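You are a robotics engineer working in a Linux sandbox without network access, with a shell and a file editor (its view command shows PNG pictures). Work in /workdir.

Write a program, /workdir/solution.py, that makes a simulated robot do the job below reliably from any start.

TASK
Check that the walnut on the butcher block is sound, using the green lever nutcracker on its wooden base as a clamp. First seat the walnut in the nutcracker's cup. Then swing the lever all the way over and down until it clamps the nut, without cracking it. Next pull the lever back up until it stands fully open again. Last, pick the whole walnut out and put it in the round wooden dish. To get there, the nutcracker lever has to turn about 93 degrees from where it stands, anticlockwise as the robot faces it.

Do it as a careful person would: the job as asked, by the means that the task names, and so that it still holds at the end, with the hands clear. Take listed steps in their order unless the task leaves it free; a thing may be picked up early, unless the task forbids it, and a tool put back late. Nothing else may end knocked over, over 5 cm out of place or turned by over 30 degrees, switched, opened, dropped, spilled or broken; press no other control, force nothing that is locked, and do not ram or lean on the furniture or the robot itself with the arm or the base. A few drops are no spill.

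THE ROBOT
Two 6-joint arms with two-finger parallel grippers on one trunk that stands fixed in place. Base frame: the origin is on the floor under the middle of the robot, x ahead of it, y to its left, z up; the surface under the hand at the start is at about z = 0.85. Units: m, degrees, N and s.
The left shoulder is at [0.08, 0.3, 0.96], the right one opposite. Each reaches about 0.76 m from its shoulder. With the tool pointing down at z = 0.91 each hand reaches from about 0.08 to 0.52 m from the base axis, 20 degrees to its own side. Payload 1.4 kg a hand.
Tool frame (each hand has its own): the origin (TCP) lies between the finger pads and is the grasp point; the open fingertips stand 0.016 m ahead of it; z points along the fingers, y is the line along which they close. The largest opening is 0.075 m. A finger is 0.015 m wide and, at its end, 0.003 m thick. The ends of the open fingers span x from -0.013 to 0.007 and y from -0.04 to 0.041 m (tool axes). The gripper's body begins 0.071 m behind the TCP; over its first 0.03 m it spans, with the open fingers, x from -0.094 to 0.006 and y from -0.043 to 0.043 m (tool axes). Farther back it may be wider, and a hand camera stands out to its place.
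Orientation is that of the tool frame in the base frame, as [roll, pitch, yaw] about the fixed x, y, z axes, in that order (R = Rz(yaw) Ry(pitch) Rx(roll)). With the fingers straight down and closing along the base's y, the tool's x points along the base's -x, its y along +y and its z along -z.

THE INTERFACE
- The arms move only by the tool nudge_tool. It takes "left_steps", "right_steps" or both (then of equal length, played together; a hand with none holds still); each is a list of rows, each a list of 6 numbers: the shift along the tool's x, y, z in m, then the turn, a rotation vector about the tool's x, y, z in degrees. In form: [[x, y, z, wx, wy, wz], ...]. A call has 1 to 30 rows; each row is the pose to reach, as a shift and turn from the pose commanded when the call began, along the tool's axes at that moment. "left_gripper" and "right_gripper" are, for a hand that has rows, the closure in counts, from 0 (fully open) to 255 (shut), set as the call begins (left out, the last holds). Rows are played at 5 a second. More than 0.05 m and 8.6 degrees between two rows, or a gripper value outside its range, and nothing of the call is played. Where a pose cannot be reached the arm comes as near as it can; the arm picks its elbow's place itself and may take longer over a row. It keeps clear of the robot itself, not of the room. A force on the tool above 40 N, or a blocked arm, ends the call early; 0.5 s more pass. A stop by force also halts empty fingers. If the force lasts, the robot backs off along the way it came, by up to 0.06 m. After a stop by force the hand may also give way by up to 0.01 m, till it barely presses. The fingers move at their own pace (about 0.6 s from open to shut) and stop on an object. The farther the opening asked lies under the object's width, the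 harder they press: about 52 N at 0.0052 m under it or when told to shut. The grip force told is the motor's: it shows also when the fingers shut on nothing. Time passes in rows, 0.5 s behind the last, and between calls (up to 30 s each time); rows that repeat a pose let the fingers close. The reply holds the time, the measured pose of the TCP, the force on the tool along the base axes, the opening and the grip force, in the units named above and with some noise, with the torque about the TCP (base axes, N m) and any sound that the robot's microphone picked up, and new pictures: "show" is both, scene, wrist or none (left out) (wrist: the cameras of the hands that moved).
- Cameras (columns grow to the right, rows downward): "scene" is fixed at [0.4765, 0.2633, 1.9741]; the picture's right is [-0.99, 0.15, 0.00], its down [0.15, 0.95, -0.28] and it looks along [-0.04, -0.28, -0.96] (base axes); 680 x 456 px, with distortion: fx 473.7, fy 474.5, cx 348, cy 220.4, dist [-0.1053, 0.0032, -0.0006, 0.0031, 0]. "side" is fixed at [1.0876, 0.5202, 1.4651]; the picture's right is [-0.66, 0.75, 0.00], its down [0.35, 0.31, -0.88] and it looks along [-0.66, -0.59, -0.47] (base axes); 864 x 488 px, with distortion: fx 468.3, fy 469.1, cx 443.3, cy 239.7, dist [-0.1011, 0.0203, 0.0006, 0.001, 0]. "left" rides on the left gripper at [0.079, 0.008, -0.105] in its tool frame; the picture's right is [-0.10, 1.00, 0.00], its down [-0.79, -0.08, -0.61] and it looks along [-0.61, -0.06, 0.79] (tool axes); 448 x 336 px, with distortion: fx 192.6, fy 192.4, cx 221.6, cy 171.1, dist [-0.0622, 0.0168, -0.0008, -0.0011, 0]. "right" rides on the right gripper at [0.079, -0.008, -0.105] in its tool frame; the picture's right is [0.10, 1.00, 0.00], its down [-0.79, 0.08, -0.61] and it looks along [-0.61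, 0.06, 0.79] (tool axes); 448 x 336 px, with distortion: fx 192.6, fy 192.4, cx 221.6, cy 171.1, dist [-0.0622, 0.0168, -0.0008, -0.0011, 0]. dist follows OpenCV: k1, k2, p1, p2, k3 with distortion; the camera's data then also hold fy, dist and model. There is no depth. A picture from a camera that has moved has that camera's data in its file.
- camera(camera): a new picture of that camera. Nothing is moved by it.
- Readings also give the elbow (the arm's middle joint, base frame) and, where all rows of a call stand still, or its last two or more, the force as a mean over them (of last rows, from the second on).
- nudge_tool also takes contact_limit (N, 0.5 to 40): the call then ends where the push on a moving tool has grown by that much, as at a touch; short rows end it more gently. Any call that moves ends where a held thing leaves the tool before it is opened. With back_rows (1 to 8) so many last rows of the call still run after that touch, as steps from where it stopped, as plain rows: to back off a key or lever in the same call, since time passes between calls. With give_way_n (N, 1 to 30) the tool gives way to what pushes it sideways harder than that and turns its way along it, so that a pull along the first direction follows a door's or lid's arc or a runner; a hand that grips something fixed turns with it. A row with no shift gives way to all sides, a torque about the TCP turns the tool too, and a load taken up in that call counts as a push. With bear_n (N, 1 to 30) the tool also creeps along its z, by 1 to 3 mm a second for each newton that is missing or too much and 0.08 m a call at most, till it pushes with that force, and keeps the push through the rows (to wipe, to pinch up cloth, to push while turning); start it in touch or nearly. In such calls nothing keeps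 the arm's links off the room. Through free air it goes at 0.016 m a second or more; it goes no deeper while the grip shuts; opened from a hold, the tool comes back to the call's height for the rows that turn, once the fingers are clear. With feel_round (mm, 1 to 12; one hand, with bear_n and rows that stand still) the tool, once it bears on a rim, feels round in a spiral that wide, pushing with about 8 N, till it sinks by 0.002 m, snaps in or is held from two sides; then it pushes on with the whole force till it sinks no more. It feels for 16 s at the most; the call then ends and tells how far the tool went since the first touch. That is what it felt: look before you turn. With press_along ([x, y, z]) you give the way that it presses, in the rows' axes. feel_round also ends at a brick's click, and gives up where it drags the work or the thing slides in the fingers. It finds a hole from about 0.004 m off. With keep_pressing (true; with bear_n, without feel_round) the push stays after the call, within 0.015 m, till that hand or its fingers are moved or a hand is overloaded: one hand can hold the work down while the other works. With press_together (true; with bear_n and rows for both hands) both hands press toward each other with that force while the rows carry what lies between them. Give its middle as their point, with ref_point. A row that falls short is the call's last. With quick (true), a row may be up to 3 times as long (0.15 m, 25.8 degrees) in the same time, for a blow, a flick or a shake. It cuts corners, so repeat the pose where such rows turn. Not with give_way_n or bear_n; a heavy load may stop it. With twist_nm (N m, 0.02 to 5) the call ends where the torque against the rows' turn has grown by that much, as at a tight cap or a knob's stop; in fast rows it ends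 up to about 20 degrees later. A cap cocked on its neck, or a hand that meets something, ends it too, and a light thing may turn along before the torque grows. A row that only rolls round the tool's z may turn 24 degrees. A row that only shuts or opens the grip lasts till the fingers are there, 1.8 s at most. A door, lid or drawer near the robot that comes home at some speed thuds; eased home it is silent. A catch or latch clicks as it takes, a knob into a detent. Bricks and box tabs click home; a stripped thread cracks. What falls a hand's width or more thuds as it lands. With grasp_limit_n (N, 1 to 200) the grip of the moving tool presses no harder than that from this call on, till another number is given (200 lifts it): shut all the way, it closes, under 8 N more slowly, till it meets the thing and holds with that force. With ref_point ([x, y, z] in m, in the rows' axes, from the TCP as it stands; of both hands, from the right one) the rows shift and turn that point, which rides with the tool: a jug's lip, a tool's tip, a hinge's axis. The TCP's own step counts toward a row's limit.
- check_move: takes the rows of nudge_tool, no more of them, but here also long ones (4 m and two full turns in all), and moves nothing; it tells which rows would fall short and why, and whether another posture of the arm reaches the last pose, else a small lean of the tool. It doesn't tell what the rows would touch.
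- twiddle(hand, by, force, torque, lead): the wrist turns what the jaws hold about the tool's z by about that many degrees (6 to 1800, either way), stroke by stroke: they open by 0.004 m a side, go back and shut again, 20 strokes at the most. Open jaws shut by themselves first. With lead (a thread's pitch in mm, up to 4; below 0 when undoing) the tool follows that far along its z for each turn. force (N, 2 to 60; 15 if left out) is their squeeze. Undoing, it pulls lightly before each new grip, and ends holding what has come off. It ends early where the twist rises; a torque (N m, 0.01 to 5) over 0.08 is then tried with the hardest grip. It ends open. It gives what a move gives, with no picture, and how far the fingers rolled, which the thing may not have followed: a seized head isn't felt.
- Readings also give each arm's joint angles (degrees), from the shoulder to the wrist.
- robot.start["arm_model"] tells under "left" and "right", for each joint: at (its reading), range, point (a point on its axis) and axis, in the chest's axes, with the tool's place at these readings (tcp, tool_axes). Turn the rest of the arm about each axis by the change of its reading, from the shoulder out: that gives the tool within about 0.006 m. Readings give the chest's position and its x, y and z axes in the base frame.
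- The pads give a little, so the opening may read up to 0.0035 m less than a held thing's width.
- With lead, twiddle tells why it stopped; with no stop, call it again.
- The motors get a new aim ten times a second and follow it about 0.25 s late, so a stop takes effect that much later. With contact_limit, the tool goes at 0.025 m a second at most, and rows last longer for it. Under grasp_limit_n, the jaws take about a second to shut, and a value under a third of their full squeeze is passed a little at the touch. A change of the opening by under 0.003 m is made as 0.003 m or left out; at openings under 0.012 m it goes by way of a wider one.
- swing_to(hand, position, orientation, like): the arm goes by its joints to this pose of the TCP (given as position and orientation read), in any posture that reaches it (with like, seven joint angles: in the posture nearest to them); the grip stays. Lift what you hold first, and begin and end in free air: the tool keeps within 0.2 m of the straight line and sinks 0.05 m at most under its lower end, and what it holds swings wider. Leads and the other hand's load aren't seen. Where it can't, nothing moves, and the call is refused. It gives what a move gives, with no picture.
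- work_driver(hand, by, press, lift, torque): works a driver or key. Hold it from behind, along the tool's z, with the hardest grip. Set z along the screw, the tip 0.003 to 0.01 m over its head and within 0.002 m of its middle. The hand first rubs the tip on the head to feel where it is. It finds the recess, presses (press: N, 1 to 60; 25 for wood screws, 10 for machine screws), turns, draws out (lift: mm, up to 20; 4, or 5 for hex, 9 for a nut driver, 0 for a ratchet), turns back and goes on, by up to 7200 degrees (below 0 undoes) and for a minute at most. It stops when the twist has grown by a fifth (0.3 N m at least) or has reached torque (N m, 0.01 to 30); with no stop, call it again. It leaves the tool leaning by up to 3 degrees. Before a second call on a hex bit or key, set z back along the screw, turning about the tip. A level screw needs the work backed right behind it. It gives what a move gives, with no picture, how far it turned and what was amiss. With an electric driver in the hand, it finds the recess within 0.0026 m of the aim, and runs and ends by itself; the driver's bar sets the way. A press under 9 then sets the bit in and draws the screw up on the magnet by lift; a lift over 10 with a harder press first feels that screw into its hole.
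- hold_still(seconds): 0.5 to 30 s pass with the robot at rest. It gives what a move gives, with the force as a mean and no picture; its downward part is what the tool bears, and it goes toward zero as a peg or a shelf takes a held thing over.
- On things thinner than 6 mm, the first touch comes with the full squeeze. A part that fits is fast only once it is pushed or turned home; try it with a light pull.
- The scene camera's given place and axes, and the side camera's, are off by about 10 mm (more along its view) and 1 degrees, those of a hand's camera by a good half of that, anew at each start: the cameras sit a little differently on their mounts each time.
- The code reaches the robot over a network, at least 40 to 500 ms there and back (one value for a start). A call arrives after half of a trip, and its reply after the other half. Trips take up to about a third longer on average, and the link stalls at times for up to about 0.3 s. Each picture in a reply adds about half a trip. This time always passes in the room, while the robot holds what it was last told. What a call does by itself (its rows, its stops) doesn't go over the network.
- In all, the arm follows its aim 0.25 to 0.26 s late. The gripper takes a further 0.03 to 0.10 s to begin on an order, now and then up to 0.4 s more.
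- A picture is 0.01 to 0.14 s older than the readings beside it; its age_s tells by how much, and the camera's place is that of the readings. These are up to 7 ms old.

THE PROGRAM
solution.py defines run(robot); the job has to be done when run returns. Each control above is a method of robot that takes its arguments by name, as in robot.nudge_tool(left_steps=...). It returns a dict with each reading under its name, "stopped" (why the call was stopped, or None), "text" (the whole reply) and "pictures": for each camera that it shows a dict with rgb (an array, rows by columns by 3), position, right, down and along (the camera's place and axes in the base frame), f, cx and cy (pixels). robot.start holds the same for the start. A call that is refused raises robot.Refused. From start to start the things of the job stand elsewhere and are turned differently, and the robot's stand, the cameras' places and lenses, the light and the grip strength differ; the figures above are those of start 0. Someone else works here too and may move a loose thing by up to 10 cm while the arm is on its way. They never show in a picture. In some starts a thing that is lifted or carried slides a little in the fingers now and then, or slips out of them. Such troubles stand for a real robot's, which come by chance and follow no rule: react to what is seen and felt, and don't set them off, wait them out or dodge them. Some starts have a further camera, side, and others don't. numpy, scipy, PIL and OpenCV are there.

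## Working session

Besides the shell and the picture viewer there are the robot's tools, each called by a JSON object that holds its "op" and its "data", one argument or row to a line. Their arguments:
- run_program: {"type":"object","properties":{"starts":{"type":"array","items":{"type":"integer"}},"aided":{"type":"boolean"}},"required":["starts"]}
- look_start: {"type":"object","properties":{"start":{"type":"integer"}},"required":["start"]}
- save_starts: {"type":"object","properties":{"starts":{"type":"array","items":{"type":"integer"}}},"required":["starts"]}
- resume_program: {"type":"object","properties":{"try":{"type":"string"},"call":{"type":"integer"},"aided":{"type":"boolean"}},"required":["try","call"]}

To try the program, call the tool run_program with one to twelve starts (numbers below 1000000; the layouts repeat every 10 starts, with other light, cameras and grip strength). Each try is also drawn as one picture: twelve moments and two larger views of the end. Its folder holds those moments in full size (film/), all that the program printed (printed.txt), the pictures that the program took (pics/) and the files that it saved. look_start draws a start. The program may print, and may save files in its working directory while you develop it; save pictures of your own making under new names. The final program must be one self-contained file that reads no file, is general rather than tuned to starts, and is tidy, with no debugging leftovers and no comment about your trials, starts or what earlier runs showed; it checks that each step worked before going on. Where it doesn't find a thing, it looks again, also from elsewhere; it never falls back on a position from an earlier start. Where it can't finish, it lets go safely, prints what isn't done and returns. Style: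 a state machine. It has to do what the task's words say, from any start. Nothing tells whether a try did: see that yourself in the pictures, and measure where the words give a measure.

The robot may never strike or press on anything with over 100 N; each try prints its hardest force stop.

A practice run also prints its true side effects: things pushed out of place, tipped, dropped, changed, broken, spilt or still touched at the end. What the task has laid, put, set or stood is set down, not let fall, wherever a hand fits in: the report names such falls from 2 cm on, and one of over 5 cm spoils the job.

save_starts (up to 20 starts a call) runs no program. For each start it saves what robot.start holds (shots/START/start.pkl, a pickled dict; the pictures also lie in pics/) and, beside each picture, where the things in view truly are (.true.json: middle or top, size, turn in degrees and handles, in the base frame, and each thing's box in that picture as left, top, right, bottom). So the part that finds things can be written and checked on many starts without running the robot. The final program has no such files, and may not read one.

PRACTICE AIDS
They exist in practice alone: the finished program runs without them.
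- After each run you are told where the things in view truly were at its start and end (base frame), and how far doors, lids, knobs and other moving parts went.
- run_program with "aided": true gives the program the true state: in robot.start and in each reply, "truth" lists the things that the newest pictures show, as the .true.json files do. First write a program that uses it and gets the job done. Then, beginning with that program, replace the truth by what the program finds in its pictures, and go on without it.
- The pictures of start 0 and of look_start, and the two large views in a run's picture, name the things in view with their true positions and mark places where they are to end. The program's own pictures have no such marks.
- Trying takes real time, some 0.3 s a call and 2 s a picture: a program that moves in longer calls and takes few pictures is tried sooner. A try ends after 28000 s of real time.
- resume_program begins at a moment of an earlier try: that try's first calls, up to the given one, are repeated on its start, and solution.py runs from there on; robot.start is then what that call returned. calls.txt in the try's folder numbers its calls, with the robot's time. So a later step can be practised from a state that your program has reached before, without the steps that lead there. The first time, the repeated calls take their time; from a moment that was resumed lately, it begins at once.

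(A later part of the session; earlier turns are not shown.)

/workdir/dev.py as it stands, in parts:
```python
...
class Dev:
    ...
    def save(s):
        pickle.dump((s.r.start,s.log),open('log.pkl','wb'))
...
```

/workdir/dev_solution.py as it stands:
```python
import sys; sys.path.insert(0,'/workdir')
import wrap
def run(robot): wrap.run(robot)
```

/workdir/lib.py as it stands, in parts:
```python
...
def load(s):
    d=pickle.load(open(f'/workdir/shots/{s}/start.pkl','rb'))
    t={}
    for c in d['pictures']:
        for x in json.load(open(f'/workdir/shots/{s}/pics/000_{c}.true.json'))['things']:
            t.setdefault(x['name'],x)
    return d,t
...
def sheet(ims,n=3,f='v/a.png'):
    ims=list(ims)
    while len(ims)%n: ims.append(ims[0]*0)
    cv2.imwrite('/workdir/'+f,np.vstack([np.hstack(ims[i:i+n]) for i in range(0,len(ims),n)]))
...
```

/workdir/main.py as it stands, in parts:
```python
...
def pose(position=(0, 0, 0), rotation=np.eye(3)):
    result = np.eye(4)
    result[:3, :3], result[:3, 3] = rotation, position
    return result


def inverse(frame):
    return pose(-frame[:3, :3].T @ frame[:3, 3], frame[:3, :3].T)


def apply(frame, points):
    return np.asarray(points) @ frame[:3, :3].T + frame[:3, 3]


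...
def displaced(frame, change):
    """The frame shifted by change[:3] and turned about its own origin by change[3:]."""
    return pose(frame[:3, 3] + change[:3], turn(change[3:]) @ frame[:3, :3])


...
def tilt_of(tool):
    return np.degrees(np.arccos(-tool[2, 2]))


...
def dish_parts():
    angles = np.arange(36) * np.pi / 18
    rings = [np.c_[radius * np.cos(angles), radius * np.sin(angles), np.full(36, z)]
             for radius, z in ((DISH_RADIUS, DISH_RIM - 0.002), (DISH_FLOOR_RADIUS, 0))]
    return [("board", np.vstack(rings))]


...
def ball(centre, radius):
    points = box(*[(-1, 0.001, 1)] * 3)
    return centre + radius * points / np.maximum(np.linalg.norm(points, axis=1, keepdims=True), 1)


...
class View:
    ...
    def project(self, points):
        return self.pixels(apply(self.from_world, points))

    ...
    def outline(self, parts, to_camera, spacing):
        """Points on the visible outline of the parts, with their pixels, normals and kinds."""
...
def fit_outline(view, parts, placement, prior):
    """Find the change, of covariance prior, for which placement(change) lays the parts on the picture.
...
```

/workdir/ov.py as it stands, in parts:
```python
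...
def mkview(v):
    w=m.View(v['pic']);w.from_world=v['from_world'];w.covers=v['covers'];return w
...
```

```bash
cd /workdir && python -c "
from PIL import Image
r='runs/012_start154/pics/'
ims=[Image.open(r+n+'_right.png').resize((672,504)) for n in ('124','137','139','149')]
o=Image.new('RGB',(1344,1008))
for i,m in enumerate(ims): o.paste(m,((i%2)*672,(i//2)*504))
o.save('v/a.png')"; cp dev_solution.py solution.py
```

```text
(no output)
```

View /workdir/v/a.png

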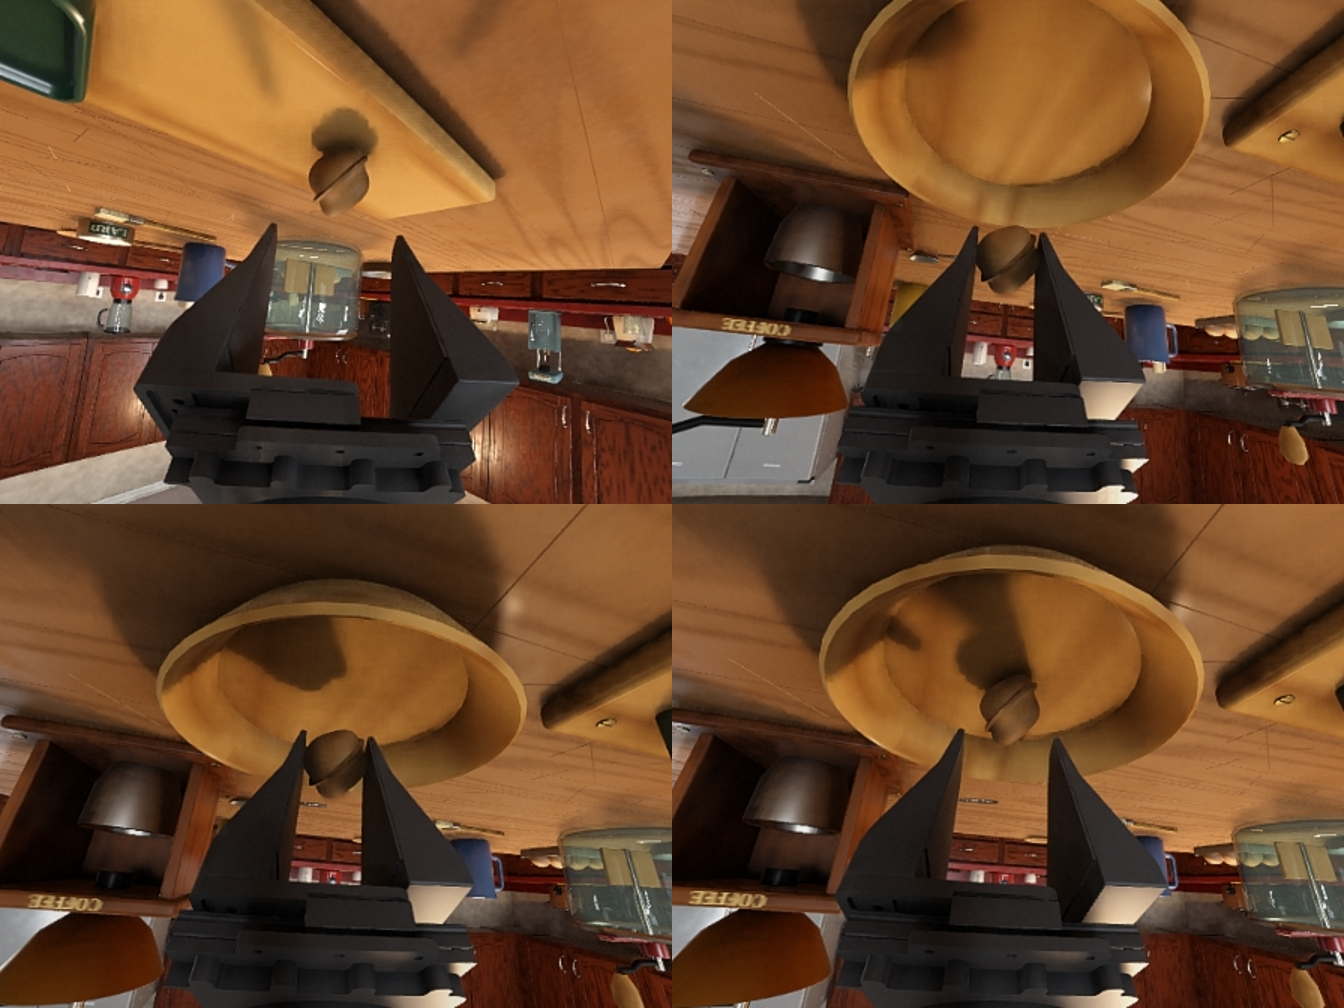

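{"op": "run_program", "data": {
  "starts": [154],
  "aided": true
}}

```text
start 154: the program ran to its end; ended at 232 s after 122 calls; force stops 0; side effects: none; picture: runs/013_start154/film.png
truly, at the start (base frame, m): walnut middle [0.403, 0.234, 0.865], turned 33.0 degrees; nutcracker cup top [0.54, -0.03, 0.871], turned 90.0 degrees; nutcracker lever middle [0.54, -0.093, 1.043], turned to 95.0 degrees (shut -9.0, open 95.0); nut dish middle [0.619, -0.215, 0.866], turned 176.0 degrees; lever nutcracker middle [0.54, 0.05, 0.883], turned 90.0 degrees; flour crock middle [0.49, -0.697, 0.995], turned 180.0 degrees; butter churn middle [0.82, 0.32, 0.938], turned -90.0 degrees; churn crank middle [0.82, 0.297, 0.971], turned to -0.0 degrees (shut 0.0, open 360.0)
truly, at the end (base frame, m): walnut middle [0.612, -0.224, 0.87], turned -14.0 degrees; nutcracker cup top [0.54, -0.031, 0.871], turned 90.0 degrees; nutcracker lever middle [0.54, -0.093, 1.043], turned to 95.0 degrees (shut -9.0, open 95.0); nut dish middle [0.61, -0.222, 0.866], turned 174.0 degrees; flour crock middle [0.49, -0.697, 0.995], turned 180.0 degrees; crock lid middle [0.49, -0.697, 1.174], turned 180.0 degrees
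truly, parts that move: nutcracker lever turns from -9 (shut) to 95 (open) degrees: 95 at the start, 1.8 to 95 on the way, 95 at the end; churn crank turns from 0 (shut) to 360 (open) degrees: -0 at the start, -0 to -0 on the way, -0 at the end; coffee mill crank turns from 0 (shut) to 360 (open) degrees: 0 at the start, 0 to 0 on the way, 0 at the end
survey: the left arm has no free way
Done: the walnut was clamped, the lever stands open and the walnut lies in the dish.
```

```bash
cd /workdir && tail -42 runs/013_start154/trace.txt | cut -c1-220; grep -n -B8 -A3 "SETBACK" runs/013_start154/trace.txt | cut -c1-220; cat calls.py
```

```text
   nut 73 left 0.88 [ 0.5557 -0.0178  0.8865] [-0.4 -1.1 -0.5]
   sight err [14.   8.2  1.3  0.3 -2.7  0.1] nut [ 0.5559 -0.0181  0.8865] [-0.2 -1.3 -0.5]
   settle 74 calls 1 miss [-1.5  0.6 -4.7  0.   0.1 -0.1] lead [-0.4  0.6 -9.7] F [-0.7, -0.3, 1.0] op 0.0503 nut [0.54, -0.029, 0.887]
   settle 78 calls 1 miss [-0.1 -0.7 -2.1 -0.1 -0.  -0.1] lead [-0.1 -0.7  1.6] F [9.2, -3.6, 2.2] op 0.0298 nut [0.541, -0.031, 0.918]
place call 78 t=151.5 nut None true [0.541, -0.031, 0.918] lever 95.0
   look 80 left fit 298 0.85 err [14.5  7.4  2.   0.8 -1.8 -0.2] sd [0.8 1.4 0.8 0.4 0.4 0.4]
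   settle 82 calls 1 miss [ 0.6  0.8 -1.9 -0.1  0.1  0.1] lead [0.6 0.8 8. ] F [2.9, -2.1, -0.6] op 0.0298 nut [0.541, 0.079, 0.914]
   look 83 left fit 302 0.83 err [14.5  8.   2.6  0.8 -1.7 -0.3] sd [0.8 1.1 0.7 0.4 0.4 0.4]
   settle 84 calls 1 miss [ 1.2 -0.1 -1.5  0.2  0.1 -0.3] lead [1.2 0.5 6.5] F [6.2, -3.2, 1.0] op 0.0298 nut [0.54, 0.079, 0.901]
   settle 86 calls 1 miss [ 0.5  0.1  0.2 -0.1 -0.2  0.1] lead [ 0.5  0.1 -7.1] F [-3.3, 1.6, 1.2] op 0.0298 nut [0.541, 0.079, 0.882]
   settle 89 calls 1 miss [ 1.1 -0.8  2.4 -0.2 -0.5 -0. ] lead [ 1.1 -0.8  9. ] F [-0.3, 0.2, -1.5] op 0.0439 nut [0.529, 0.091, 0.881]
   look 90 left fit 297 0.82 err [14.7  8.   2.5  0.8 -1.7 -0.2] sd [0.7 1.  0.7 0.3 0.4 0.4]
   nut 90 left 0.97 [0.5458 0.1026 0.8812] [ 1.3 -0.6  0.2]
survey call 90 t=168.2 nut [0.5458 0.1026 0.8812] true [0.529, 0.091, 0.881] lever 95.0
   cracker 92 scene [15.5 12.5  0.2]
   nut 92 scene 0.71 [0.5454 0.1028 0.8812] [ 1.4 -0.6  0.2]
decide call 92 t=172.5 nut [0.5454 0.1028 0.8812] true [0.529, 0.091, 0.881] lever 95.0
pick call 92 t=172.5 nut [0.5454 0.1028 0.8812] true [0.529, 0.091, 0.881] lever 95.0
   look 94 right fit 256 0.82 err [11.1 18.4  9.4  2.6 -2.   1.8] sd [2.2 1.5 2.3 0.3 0.7 0.6]
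   lever seen 94.58664184816882
   look 97 right fit 152 0.96 err [ 9.8 16.3  8.2  2.8 -3.2  1.5] sd [1.3 0.8 0.9 0.4 0.6 0.7]
   nut 97 right 0.92 [0.5455 0.1023 0.8812] [ 1.5 -1.2  0.2]
   sight err [ 9.8 16.3  8.2  2.7 -3.1  1.5] nut [0.5455 0.1024 0.8812] [ 1.5 -1.   0.2]
   look 99 right fit 147 0.89 err [ 9.9 16.1  8.1  2.7 -3.2  1.5] sd [1.1 0.7 0.8 0.3 0.4 0.6]
   nut 99 right 0.91 [0.5453 0.1027 0.8812] [ 1.3 -0.8  0.2]
   sight err [ 9.9 16.1  8.1  2.7 -3.2  1.5] nut [0.5453 0.1027 0.8812] [ 1.3 -0.8  0.2]
   settle 100 calls 1 miss [ 0.1 -0.6 -1.5  0.2 -0.1  0. ] lead [ 0.5 -1.  -7.2] F [5.7, 4.9, 1.8] op 0.06 nut [0.529, 0.091, 0.881]
   settle 102 calls 1 miss [ 0.6 -0.2  0.4 -0.1  0.2  0.1] lead [ 0.6 -1.8 -6.4] F [-2.8, -1.5, 1.1] op 0.06 nut [0.529, 0.091, 0.881]
   settle 106 calls 2 miss [ 0.9  0.9  3.7  0.4 -0.5 -0. ] lead [ 0.9  0.9 15.5] F [-1.1, -1.1, -3.2] op 0.0302 nut [0.528, 0.09, 0.906]
place call 106 t=200.2 nut None true [0.528, 0.09, 0.906] lever 95.0
   look 109 right fit 132 0.89 err [19.8 12.6 19.2  1.5 -5.7  1.7] sd [1.  0.7 0.8 0.4 0.5 1.5]
   look 111 right fit 38 0.21 err [19.8 12.6 19.2  1.5 -5.7  1.7] sd [2.2 2.1 2.1 0.5 0.6 1.5]
   settle 112 calls 1 miss [-1.   0.   0.5  0.2 -0.1 -0.1] lead [-1.   2.  -4.7] F [-6.0, -1.5, -0.8] op 0.0302 nut [0.612, -0.219, 0.875]
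   settle 116 calls 3 miss [ -4.8   0.4 -11.2  -0.1   1.4   0. ] lead [ -9.4   0.4 -26.5] F [-1.7, -0.5, 5.1] op 0.0302 nut [0.616, -0.218, 0.87]
   settle 119 calls 1 miss [-0.3  0.3  0.4  0.  -0.2 -0. ] lead [ 1.5  0.3 10.9] F [-0.1, -0.2, -1.1] op 0.0443 nut [0.619, -0.218, 0.87]
   look 120 right fit 98 0.50 err [12.2 11.2  9.5  1.9 -6.   0.7] sd [0.7 0.7 1.  0.5 0.6 1.1]
   nut 120 right 0.93 [ 0.6472 -0.2046  0.869 ] [12.   0.6 -1. ]
survey call 120 t=227.0 nut [ 0.6472 -0.2046  0.869 ] true [0.619, -0.218, 0.87] lever 95.0
   cracker 122 scene [15.3 12.6  0.2]
   nut 122 scene 0.85 [ 0.6298 -0.2111  0.869 ] [ 1.9 -0.  -1. ]
decide call 122 t=231.3 nut [ 0.6298 -0.2111  0.869 ] true [0.612, -0.224, 0.87] lever 95.0
finish call 122 t=231.3 nut [ 0.6298 -0.2111  0.869 ] true [0.612, -0.224, 0.87] lever 95.0
1-prepare call 0 t=0.0 nut None true [0.403, 0.234, 0.865] lever 95.0
2-survey call 6 t=8.3 nut None true [0.403, 0.234, 0.865] lever 95.0
3-   cracker 7 scene [15.6 12.1  0.2]
4-   nut 7 scene 0.67 None 
5:   SETBACK the left arm has no free way
6-recover call 7 t=8.3 nut None true [0.403, 0.234, 0.865] lever 95.0
7-survey call 7 t=8.3 nut None true [0.403, 0.234, 0.865] lever 95.0
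8-   cracker 8 scene [15.5 12.2  0.1]
import pickle,sys,numpy as np,main as m
np.set_printoptions(precision=1,suppress=True,linewidth=200);U=np.r_[[1000]*3,[57.3]*3]
L=pickle.load(open(f'runs/{sys.argv[1]}/log.pkl','rb'));a,b=int(sys.argv[2]),int(sys.argv[3])
rd=lambda r,h:m.pose(r[h+'_position'],m.about('xyz',r[h+'_orientation']))
cmd={h:rd(L['start'],h) for h in('left','right')}
for n,state,name,k,r in L['calls']:
    for h in('left','right'):
        if h+'_steps' in k:
            row=np.array(k[h+'_steps'][-1]);cmd[h]=cmd[h]@m.pose(row[:3],m.turn(np.radians(row[3:])))
            if a<=n<=b:
                print(n,state,h,len(k[h+'_steps']),'t=%.1f'%r['clock'],'read',np.array(r[h+'_position'])*1000,'cmd-read',m.difference(cmd[h],rd(r,h))*U,'F',r[h+'_force'],r[h+'_opening'],r[h+'_gripper_force'],'q',r[h+'_joint angles'] if len(sys.argv)>4 else '')
                t=[l for l in r['text'].split('\n') if not l.startswith(('left_','right_','clock','chest'))]
                if len(sys.argv)>4 and sys.argv[4]=='t': print('     ',' | '.join(t)[:400])
```

```bash
cd /workdir && cat ov.py && python ov.py 013_start154 109 111 120; python calls.py 013_start154 104 122
```

```text
import pickle,sys,numpy as np,cv2,main as m
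from lib import sheet
def mkview(v):
    w=m.View(v['pic']);w.from_world=v['from_world'];w.covers=v['covers'];return w
def overlay(v,k=1.5,w=None):
    w=w or mkview(v);im=cv2.resize(v['pic']['rgb'][...,::-1],None,fx=k,fy=k,interpolation=cv2.INTER_CUBIC)
    if v['kind']=='look':
        _,px,_,kinds=w.outline(m.base_parts()+m.lever_parts(v['lever']),w.from_world@v['cracker'],4)
        for p,kd in zip(px,kinds): cv2.circle(im,tuple(((p+.5)*k*16-8).astype(int)),14,(255,255,0) if kd=='green' else (255,0,255),-1,cv2.LINE_AA,4)
    if 'walnut' in v['truth']:
        p=w.project(np.array(v['truth']['walnut']['centre']));cv2.drawMarker(im,tuple(int(x) for x in np.clip((p+.5)*k,-50,3000)),(0,255,0),0,8)
    cv2.putText(im,'%s %s %d %s'%(v['state'],v['cam'],v['n'],'' if v.get('located',True) else 'LOST'),(5,im.shape[0]-8),0,.6,(0,255,255),2)
    return im
if __name__=='__main__':
    L=pickle.load(open(f'runs/{sys.argv[1]}/log.pkl','rb'));ns=[int(x) for x in sys.argv[2:]]
    V=[v for v in L['views'] if v['kind']=='look' and (not ns or v['n'] in ns)]
    k=1.5 if len(V)<=6 else 1
    sheet([overlay(v,k) for v in V],2 if k>1 else (3 if len(V)<=12 else 4))
104 pick right 5 t=197.8 read [529.1  81.1 900.2] cmd-read [ 0.4  0.4  6.5  0.6 -0.7  0.1] F [1.0, 1.8, -0.8] 0.0302 21.4 q 
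105 pick right 2 t=199.0 read [528.6  81.1 901.4] cmd-read [ 0.9  0.4 11.8  0.8 -0.9  0.1] F [4.2, 4.4, -0.4] 0.0302 22.2 q 
106 pick right 2 t=200.2 read [528.6  80.6 903. ] cmd-read [ 0.9  0.9 15.5  1.2 -1.4  0.1] F [-1.1, -1.1, -3.2] 0.0302 21.8 q 
107 place right 30 t=210.4 read [ 544.  -244.7  924. ] cmd-read [ 1.9 -1.  -2.   0.1  0.5  0.3] F [-5.2, 0.5, -1.8] 0.0302 21.6 q 
108 place right 5 t=212.2 read [ 616.3 -244.6  925.3] cmd-read [ 1.8 -1.1 -3.3  0.2 -0.1  0.3] F [-8.8, -0.6, -1.9] 0.0302 21.6 q 
110 place right 5 t=214.6 read [ 609.2 -219.2  891.2] cmd-read [-1.   1.9 -5.2  0.2  0.6 -0.1] F [-13.0, -2.7, -1.4] 0.0302 21.7 q 
112 place right 4 t=216.7 read [ 609.2 -217.3  873.5] cmd-read [-1.   2.  -4.7  0.4  0.5 -0.2] F [-6.0, -1.5, -0.8] 0.0302 21.3 q 
113 place right 3 t=218.0 read [ 610.8 -217.6  867.8] cmd-read [ -2.6   0.3 -11.8   0.    0.9  -0. ] F [6.0, 0.3, 4.5] 0.0302 22.2 q 
114 place right 3 t=219.4 read [ 611.6 -217.7  867.1] cmd-read [ -6.    0.4 -22.9  -0.    2.3  -0. ] F [1.4, -0.1, 7.5] 0.0302 21.9 q 
115 place right 2 t=220.6 read [ 612.2 -217.8  867.1] cmd-read [ -8.    0.5 -26.6  -0.1   3.1   0.1] F [-4.4, -1.3, 5.3] 0.0302 21.7 q 
116 place right 2 t=221.8 read [ 613.  -217.7  867.2] cmd-read [ -9.4   0.4 -26.5  -0.1   3.2   0. ] F [-1.7, -0.5, 5.1] 0.0302 21.9 q 
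117 place right 3 t=223.4 read [ 612.7 -217.   864.2] cmd-read [ -9.1  -0.3 -23.5  -0.3   3.3   0. ] F [-0.8, -0.4, 5.5] 0.0443 0.1 q 
118 place right 7 t=225.6 read [ 610.9 -217.5  883.7] cmd-read [ 1.8  0.5 10.5  0.1 -1.  -0.1] F [-2.8, -0.1, -2.3] 0.0443 0.0 q 
119 place right 3 t=227.0 read [ 613.  -217.3  893.8] cmd-read [ 1.5  0.3 10.9  0.2 -1.2 -0.1] F [-0.1, -0.2, -1.1] 0.0443 0.1 q 
121 survey right 14 t=231.3 read [ 250.  -411.3  990.3] cmd-read [-2.2  0.1  0.2  0.4 -0.1  0.5] F [2.4, -1.2, 1.1] 0.0443 0.1 q 
```

View /workdir/v/a.png

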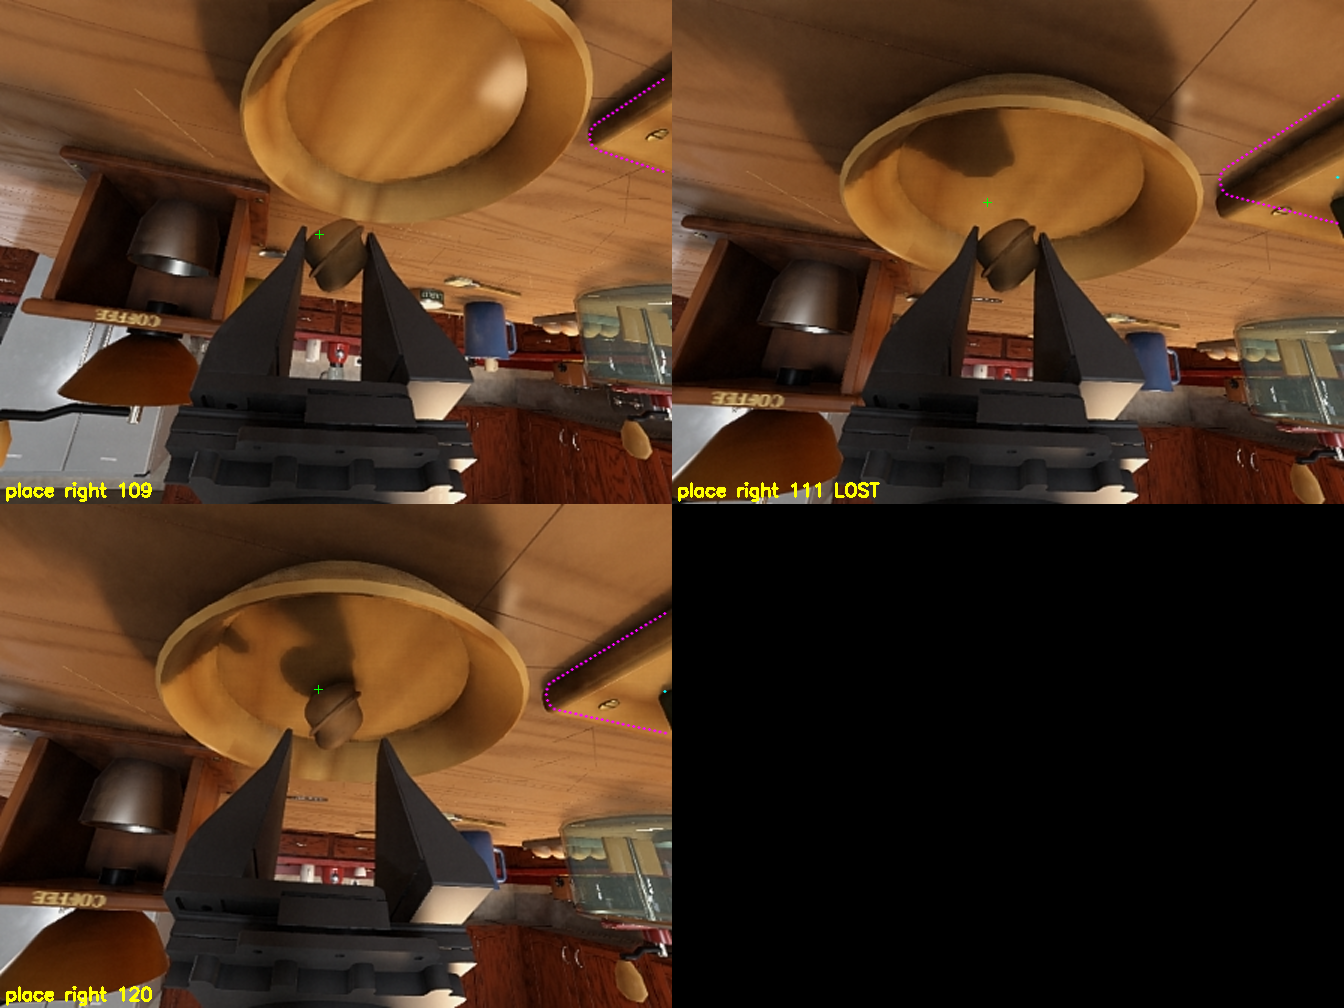

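```bash
cd /workdir && cat > t30.py <<'E'
import pickle,glob,sys,numpy as np,main as m
np.set_printoptions(precision=1,suppress=True,linewidth=200);U=np.r_[[1000]*3,[57.3]*3]
D=[]
for f in sorted(glob.glob('runs/01[013]_start*/log.pkl')):
    L=pickle.load(open(f,'rb'))
    V=[v for v in L['views'] if v['kind']=='look' and v['at_dish']]
    print(f.split('/')[1],V[0]['truth']['nut dish'].get('size'),V[0]['truth']['nut dish'].get('centre'),[ (v['located'],(v['error']*U).round(0)[:3].tolist()) for v in V], (V[0]['error0']*U)[:3])
    for v in V: v['run']=f.split('/')[1]
    D+=V
pickle.dump(D,open('dishset.pkl','wb'))
E
python t30.py
```

```text
010_start40 [0.17, 0.17, 0.032] [0.55, -0.328, 0.866] [(np.True_, [-7.0, -28.0, 0.0]), (np.True_, [-7.0, -30.0, 0.0]), (np.True_, [-7.0, -30.0, -1.0])] [ -5.3 -28.1  -5.5]
010_start41 [0.17, 0.17, 0.032] [0.622, -0.347, 0.866] [(np.True_, [-28.0, -0.0, -15.0]), (np.True_, [-26.0, 2.0, -15.0]), (np.True_, [-26.0, 2.0, -14.0])] [-23.3 -15.7 -13.9]
010_start42 [0.17, 0.17, 0.032] [0.488, -0.32, 0.866] [(np.True_, [-10.0, -3.0, -3.0]), (np.True_, [-10.0, -2.0, -3.0]), (np.True_, [-10.0, -3.0, -4.0])] [-10.9 -12.5  -9.9]
010_start45 [0.17, 0.17, 0.032] [0.533, -0.305, 0.866] [(np.True_, [12.0, -14.0, -1.0]), (np.True_, [12.0, -14.0, -2.0]), (np.True_, [11.0, -15.0, -2.0])] [ 13.2 -17.9  -3.4]
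011_start1050 [0.17, 0.17, 0.032] [0.55, -0.328, 0.866] [(np.True_, [4.0, -8.0, 0.0]), (np.True_, [4.0, -8.0, -1.0]), (np.True_, [4.0, -7.0, -0.0])] [ -5.6 -10.3  -5.7]
011_start2061 [0.17, 0.17, 0.032] [0.622, -0.347, 0.866] [(np.True_, [4.0, 6.0, -11.0]), (np.True_, [4.0, 8.0, -13.0]), (np.True_, [5.0, 9.0, -12.0])] [  3.9  -9.8 -14.8]
011_start3072 [0.17, 0.17, 0.032] [0.488, -0.32, 0.866] [(np.True_, [-18.0, -19.0, -3.0]), (np.True_, [-18.0, -18.0, -3.0]), (np.True_, [-18.0, -19.0, -4.0])] [-13.9 -27.4 -11.9]
011_start4083 [0.17, 0.17, 0.032] [0.585, -0.313, 0.866] [(np.True_, [3.0, 1.0, 1.0]), (np.True_, [3.0, 2.0, 0.0]), (np.True_, [3.0, 1.0, 0.0])] [-1.2 -3.  -1.4]
011_start43 [0.17, 0.17, 0.032] [0.585, -0.313, 0.866] [(np.True_, [-4.0, 7.0, 1.0]), (np.True_, [-4.0, 7.0, 0.0]), (np.True_, [-4.0, 5.0, 0.0])] [-9.9  3.7 -2.5]
011_start44 [0.17, 0.17, 0.032] [0.619, -0.215, 0.866] [(np.True_, [-11.0, -29.0, 7.0]), (np.False_, [-11.0, -29.0, 7.0]), (np.False_, [-11.0, -29.0, 7.0])] [-13.2 -14.8   8. ]
011_start46 [0.17, 0.17, 0.032] [0.551, -0.242, 0.866] [(np.True_, [4.0, 4.0, -0.0]), (np.True_, [4.0, 4.0, -1.0]), (np.True_, [4.0, 3.0, -1.0])] [ 4.1  0.4 -4.3]
011_start47 [0.17, 0.17, 0.032] [0.474, -0.263, 0.866] [(np.True_, [-10.0, -12.0, -3.0]), (np.True_, [-11.0, -11.0, -3.0]), (np.True_, [-11.0, -12.0, -3.0])] [ -4.2 -15.3  -8.8]
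011_start48 [0.17, 0.17, 0.032] [0.58, -0.304, 0.866] [(np.True_, [-12.0, 14.0, 18.0]), (np.True_, [-22.0, 14.0, 9.0]), (np.True_, [-23.0, 13.0, 5.0])] [-27.4  18.8   6.8]
011_start49 [0.17, 0.17, 0.032] [0.477, -0.249, 0.866] [(np.True_, [-4.0, 1.0, -2.0]), (np.True_, [-4.0, 1.0, -2.0]), (np.True_, [-4.0, 0.0, -3.0])] [-5.7 -6.9 -8.6]
011_start5094 [0.17, 0.17, 0.032] [0.619, -0.215, 0.866] [(np.True_, [-3.0, -4.0, 9.0]), (np.True_, [-3.0, -5.0, 8.0]), (np.True_, [-3.0, -5.0, 8.0])] [-0.2 -2.8  8.7]
011_start6105 [0.17, 0.17, 0.032] [0.533, -0.305, 0.866] [(np.True_, [1.0, -11.0, -1.0]), (np.True_, [1.0, -12.0, -2.0]), (np.True_, [0.0, -12.0, -3.0])] [  3.6 -11.4  -5.2]
013_start154 [0.17, 0.17, 0.032] [0.619, -0.215, 0.866] [(np.True_, [20.0, 13.0, 19.0]), (np.False_, [20.0, 13.0, 19.0]), (np.True_, [12.0, 11.0, 9.0])] [ 9.9 16.1  8.1]
```

```bash
cd /workdir && cat > t31.py <<'E'
import pickle,sys,numpy as np,cv2,main as m
from lib import sheet
from ov import mkview
D=pickle.load(open('dishset.pkl','rb'))
def ov(v,k=1):
    w=mkview(v);im=cv2.resize(v['pic']['rgb'][...,::-1],None,fx=k,fy=k,interpolation=cv2.INTER_CUBIC)
    _,px,_,kinds=w.outline(m.dish_parts(),w.from_world@m.pose(v['dish']),5)
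    for p in px: cv2.circle(im,tuple(((p+.5)*k*16-8).astype(int)),14,(255,0,255),-1,cv2.LINE_AA,4)
    a=np.arange(40)*np.pi/20
    for p in w.project(v['dish']+np.c_[.058*np.cos(a),.058*np.sin(a),0*a+.0045]): cv2.circle(im,tuple(np.clip((p+.5)*k*16-8,-999,30000).astype(int)),12,(255,255,0),-1,cv2.LINE_AA,4)
    cv2.putText(im,'%s %d %s'%(v['run'],v['n'],'' if v.get('located',True) else 'LOST'),(5,im.shape[0]-8),0,.5,(0,255,255),1)
    return im
sheet([ov(v) for v in D if v['run'] in sys.argv[1:]],3)
E
python t31.py 013_start154 011_start48 011_start44 011_start43
```

```text
(no output)
```

View /workdir/v/a.png

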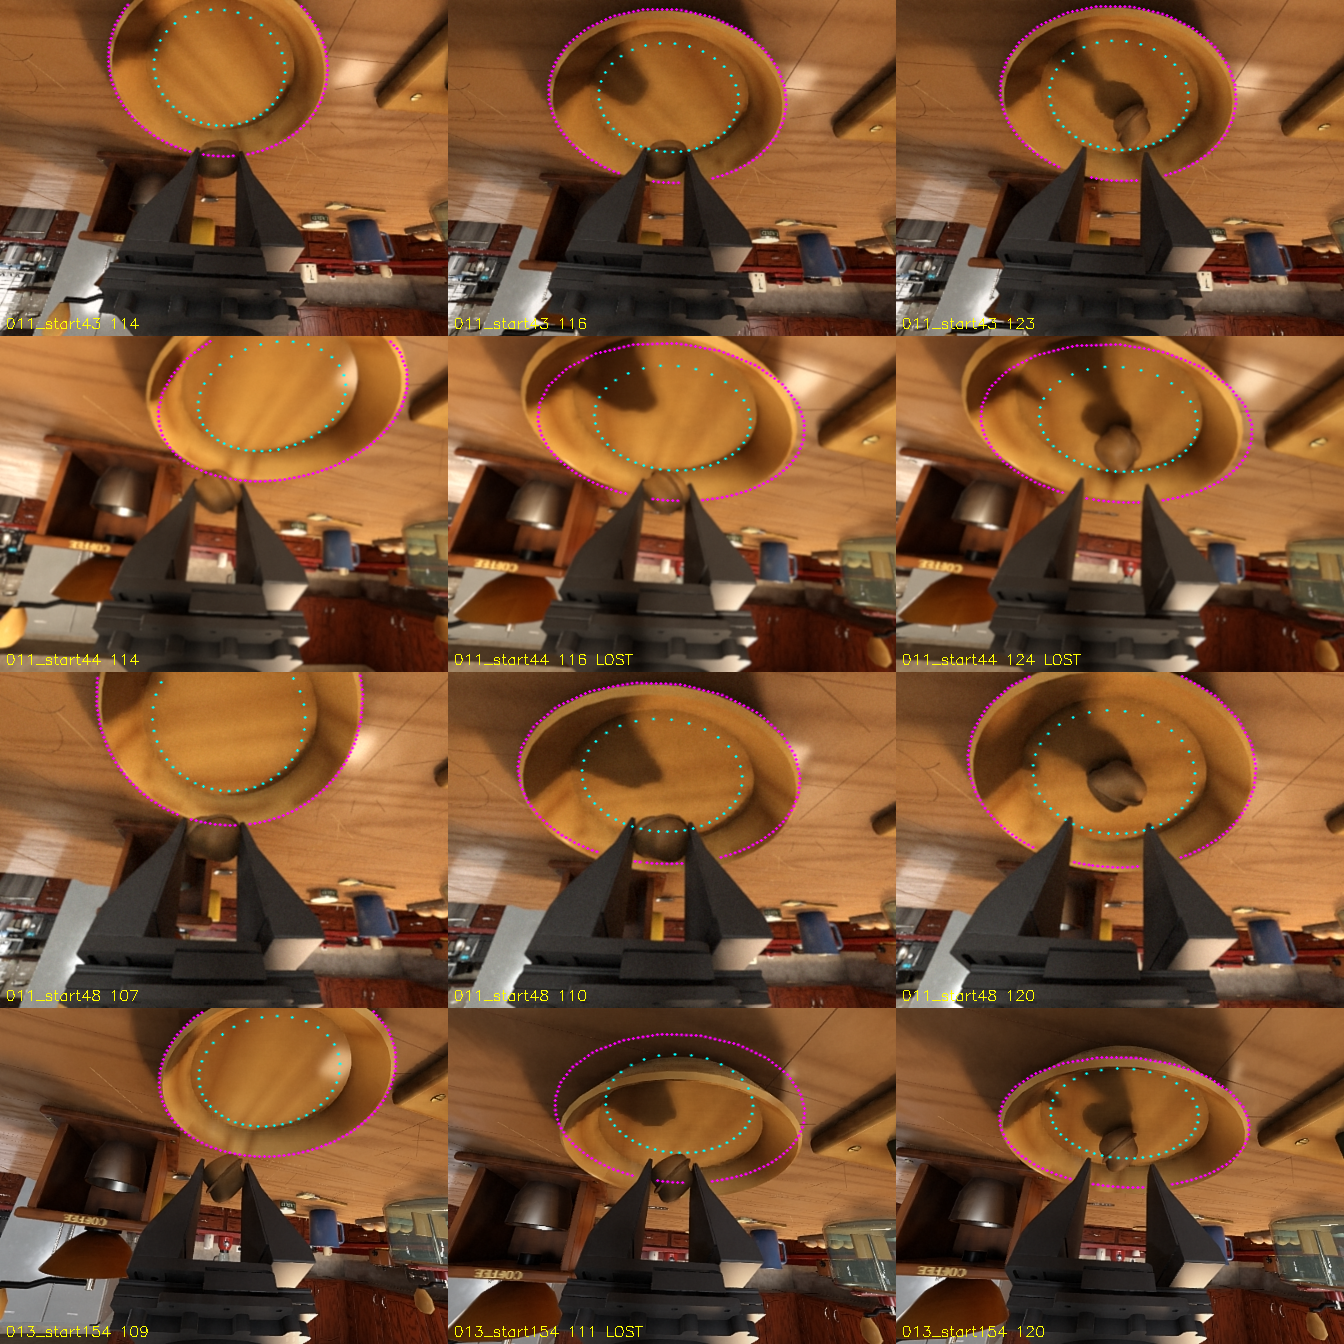

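```bash
cd /workdir && cat > t32.py <<'E'
import pickle,sys,numpy as np,cv2,main as m
from lib import sheet
from ov import mkview
np.set_printoptions(precision=1,suppress=True,linewidth=200);U=np.r_[[1000]*3,[57.3]*3]
D=pickle.load(open('dishset.pkl','rb'))
first={}
for v in D:
    f=first.setdefault(v['run'],v)
    w=mkview(v);e=f['error0']
    nut=v['nut'] if v['held'] is None else m.apply(m.displaced(v['read'],e),v['held'])
    w.covers=list(w.covers)+[m.apply(v['mount']@m.inverse(m.displaced(v['read'],e)),m.ball(nut,0.024))]
    c,d,n,s=m.fit_outline(w,m.dish_parts(),lambda c:v['mount']@m.inverse(m.displaced(v['read'],e+c))@m.pose(v['dish']),f['doubt0'])
    if v is f: print(v['run'],'tilt %.0f'%m.tilt_of(v['read']),'e0',e*U,np.sqrt(np.diag(f['doubt0']))*U)
    print('    ',v['n'],n,'%.2f'%s,(e+c)*U,'was',v['error']*U)
E
python t32.py
```

```text
010_start40 tilt 21 e0 [ -5.3 -28.1  -5.5   1.1   0.6   1.3] [16.  16.  16.   2.5  2.5  2.5]
     109 148 0.93 [ -6.5 -28.    0.2   2.6  -0.    1.3] was [ -6.5 -28.    0.2   2.6  -0.    1.3]
     111 150 0.91 [ -6.9 -29.8  -0.    2.6  -0.    1.4] was [ -6.9 -29.8   0.    2.6  -0.    1.5]
     119 165 0.94 [ -7.2 -29.6  -1.2   2.3   0.5   1.6] was [ -7.3 -29.7  -1.1   2.5   0.2   1.5]
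010_start41 tilt 32 e0 [-23.3 -15.7 -13.9  -1.2   4.1   1.4] [16.  16.  16.   2.5  2.5  2.5]
     111 137 0.84 [-28.4  -0.2 -15.    2.2   6.6   1.9] was [-28.4  -0.2 -15.    2.2   6.6   1.9]
     114 130 0.73 [-25.8   1.9 -14.4   2.    5.6   1.7] was [-25.5   1.8 -14.5   2.1   6.4   1.5]
     120 134 0.72 [-26.1   1.7 -12.4   2.    4.9   1.7] was [-25.7   1.8 -13.6   2.    6.2   1.5]
010_start42 tilt 22 e0 [-10.9 -12.5  -9.9  -0.3   1.3  -1.3] [16.  16.  16.   2.5  2.5  2.5]
     104 138 0.94 [-10.1  -2.7  -3.    0.4   1.1  -1.3] was [-10.1  -2.7  -3.    0.4   1.1  -1.3]
     106 172 0.87 [-9.8 -2.3 -2.7  0.6  1.2 -0.5] was [-9.8 -2.3 -2.8  0.5  1.2 -1.5]
     114 184 0.88 [-9.8 -2.5 -3.6  0.5  1.4 -1.7] was [-9.8 -2.6 -3.5  0.5  1.4 -1.5]
010_start45 tilt 21 e0 [ 13.2 -17.9  -3.4  -1.5   0.3  -1.2] [16.  16.  16.   2.5  2.5  2.5]
     107 171 1.00 [ 11.7 -14.5  -1.4  -0.7   1.8  -0.7] was [ 11.7 -14.5  -1.4  -0.7   1.8  -0.7]
     109 170 0.96 [ 11.6 -13.5  -2.   -0.6   2.   -0.8] was [ 11.6 -13.6  -1.9  -0.6   1.9  -0.5]
     117 187 0.95 [ 11.4 -14.6  -2.4  -0.7   2.2  -0.6] was [ 11.4 -14.6  -2.4  -0.7   2.1  -0.6]
011_start1050 tilt 20 e0 [ -5.6 -10.3  -5.7   1.   -0.1   2.7] [16.  16.  16.   2.5  2.5  2.5]
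     111 125 0.95 [ 3.7 -8.2  0.3  2.9 -0.3  2.7] was [ 3.7 -8.2  0.3  2.9 -0.3  2.7]
     113 178 0.95 [ 3.6 -8.4 -0.6  2.9  0.4  2.1] was [ 3.5 -8.4 -0.6  2.9  0.3  2.5]
     118 175 0.98 [ 4.  -6.9 -0.4  2.8  0.4  2.6] was [ 3.9 -7.  -0.4  2.9  0.4  2.5]
011_start2061 tilt 33 e0 [  3.9  -9.8 -14.8  -1.9   5.1   0.5] [16.  16.  16.   2.5  2.5  2.5]
     114 167 0.90 [  4.5   5.8 -11.4   2.3   5.4   0.8] was [  4.5   5.8 -11.4   2.3   5.4   0.8]
     116 136 0.76 [  3.9   8.4 -12.6   2.4   5.2   1. ] was [  3.9   8.3 -12.6   2.4   5.3   1. ]
     123 168 0.84 [  4.6   8.6 -12.    2.6   5.   -0.1] was [  4.6   8.5 -12.    2.5   5.2   0.8]
011_start3072 tilt 22 e0 [-13.9 -27.4 -11.9  -0.6   1.4  -1.6] [16.  16.  16.   2.5  2.5  2.5]
     107 137 1.00 [-17.7 -18.6  -2.8   1.    1.9  -1.6] was [-17.7 -18.6  -2.8   1.    1.9  -1.6]
     109 142 0.92 [-17.7 -17.8  -2.8   1.1   1.9  -1.4] was [-17.7 -17.8  -2.8   1.1   1.9  -1.5]
     117 158 0.93 [-17.6 -18.6  -3.7   0.9   2.3  -0.6] was [-17.7 -18.7  -3.7   1.    2.1  -1.3]
011_start4083 tilt 25 e0 [-1.2 -3.  -1.4  3.3  0.3 -0.4] [16.  16.  16.   2.5  2.5  2.5]
     106 135 0.92 [ 2.9  0.9  1.1  3.4 -0.6 -1. ] was [ 2.9  0.9  1.1  3.4 -0.6 -1. ]
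     108 177 0.90 [ 2.6  1.6  0.3  3.3 -0.3 -1.2] was [ 2.6  1.5  0.4  3.4 -0.4 -1. ]
     114 189 0.91 [ 2.6  0.6  0.2  3.4 -0.3 -1.7] was [ 2.6  0.6  0.3  3.4 -0.3 -1. ]
011_start43 tilt 25 e0 [-9.9  3.7 -2.5  3.3  0.7 -1. ] [16.  16.  16.   2.5  2.5  2.5]
     114 129 0.96 [-4.2  7.   1.   3.4 -0.5 -1.2] was [-4.2  7.   1.   3.4 -0.5 -1.2]
     116 184 0.95 [-3.6  6.8  0.1  3.3 -0.  -0.8] was [-3.7  6.8  0.2  3.4 -0.2 -1.2]
     123 194 0.95 [-3.5  5.1  0.2  3.3 -0.  -0.6] was [-3.5  5.2  0.2  3.3 -0.1 -1.3]
011_start44 tilt 33 e0 [-13.2 -14.8   8.    3.5  -3.7   2.4] [15.8 15.8 15.8  2.5  2.5  2.5]
     114 80 0.54 [-11.  -28.9   7.1   5.2  -4.1   2.4] was [-11.  -28.9   7.1   5.2  -4.1   2.4]
     116 144 0.88 [ -6.7 -18.5   8.3   1.9  -3.7   1.6] was [-11.  -28.9   7.1   5.2  -4.1   2.4]
     124 163 0.92 [ -6.7 -17.8   8.3   1.9  -3.7   1.6] was [-11.  -28.9   7.1   5.2  -4.1   2.4]
011_start46 tilt 19 e0 [ 4.1  0.4 -4.3 -1.2 -1.4 -1.4] [16.  16.  16.   2.5  2.5  2.5]
     112 122 0.91 [ 3.7  3.7 -0.4 -1.6 -0.2 -1.4] was [ 3.7  3.7 -0.4 -1.6 -0.2 -1.4]
     114 168 0.96 [ 4.1  3.7 -1.3 -1.7  0.7 -1.7] was [ 4.   3.7 -1.3 -1.7  0.6 -1.5]
     123 168 0.99 [ 4.1  2.6 -1.4 -1.6  0.7 -1.3] was [ 4.1  2.7 -1.4 -1.6  0.7 -1.5]
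011_start47 tilt 21 e0 [ -4.2 -15.3  -8.8  -2.6   0.6  -3.2] [16.  16.  16.   2.5  2.5  2.5]
     110 132 0.94 [-10.2 -11.6  -2.7  -1.1   1.9  -3. ] was [-10.2 -11.6  -2.7  -1.1   1.9  -3. ]
     112 150 0.96 [-10.7 -11.3  -2.8  -1.2   1.9  -3.4] was [-10.7 -11.3  -2.8  -1.1   2.   -3.2]
     119 168 0.95 [-10.5 -11.9  -3.6  -1.3   2.4  -4.1] was [-10.5 -12.   -3.5  -1.2   2.2  -3.4]
011_start48 tilt 20 e0 [-27.4  18.8   6.8   2.1  -3.9   4.1] [16.  16.  16.   2.5  2.5  2.5]
     107 103 0.76 [-12.   14.3  18.2   0.8  -5.5   3.8] was [-12.   14.3  18.2   0.8  -5.5   3.8]
     110 185 0.83 [-20.7  13.7   5.1   0.7  -3.    5.6] was [-21.6  14.    8.8   1.1  -7.1   3.3]
     120 155 0.81 [-22.1  12.7   3.4   0.8  -3.2   2.9] was [-22.9  12.6   5.2   1.1  -6.    3.4]
011_start49 tilt 21 e0 [-5.7 -6.9 -8.6 -1.5  0.3  0.8] [16.  16.  16.   2.5  2.5  2.5]
     111 130 0.94 [-4.5  1.1 -1.9 -0.7  1.5  0.6] was [-4.5  1.1 -1.9 -0.7  1.5  0.6]
     113 153 0.94 [-4.1  1.3 -1.7 -0.6  1.9  1.3] was [-4.1  1.4 -1.7 -0.6  1.8  0.6]
     120 180 0.96 [-4.3  0.2 -2.6 -0.6  1.9  1.2] was [-4.4  0.2 -2.5 -0.6  1.9  0.6]
011_start5094 tilt 33 e0 [-0.2 -2.8  8.7  2.9 -3.4 -0.1] [15.5 15.5 15.5  2.4  2.4  2.4]
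     108 117 0.77 [-2.5 -4.2  8.5  1.4 -3.4  0.5] was [-2.5 -4.2  8.5  1.4 -3.4  0.5]
     111 154 0.75 [-2.5 -5.   8.1  1.6 -3.4 -1.3] was [-2.5 -5.2  8.   1.6 -3.4  0.6]
     119 184 0.81 [-2.5 -5.   7.7  1.7 -3.5 -1.2] was [-2.6 -5.1  7.7  1.6 -3.4  0.6]
011_start6105 tilt 20 e0 [  3.6 -11.4  -5.2  -0.9  -0.2  -2. ] [16.  16.  16.   2.5  2.5  2.5]
     110 149 0.85 [  0.7 -11.3  -1.4  -0.8   1.4  -2.5] was [  0.7 -11.3  -1.4  -0.8   1.4  -2.5]
     112 160 0.84 [  0.5 -11.6  -1.8  -0.7   1.7  -2.7] was [  0.5 -11.5  -1.7  -0.8   1.6  -2.7]
     121 175 0.84 [  0.3 -12.3  -3.1  -0.9   1.6  -2.9] was [  0.3 -12.3  -2.9  -0.9   1.7  -2.9]
013_start154 tilt 28 e0 [ 9.9 16.1  8.1  2.7 -3.2  1.5] [16.  16.  16.   2.5  2.5  2.5]
     109 132 0.89 [19.8 12.6 19.2  1.5 -5.7  1.7] was [19.8 12.6 19.2  1.5 -5.7  1.7]
     111 138 0.80 [13.8  9.2  6.4  1.5 -3.2  1.5] was [19.8 12.6 19.2  1.5 -5.7  1.7]
     120 163 0.84 [13.1 11.1  6.4  1.6 -3.2  2.1] was [12.2 11.2  9.5  1.9 -6.   0.7]
```

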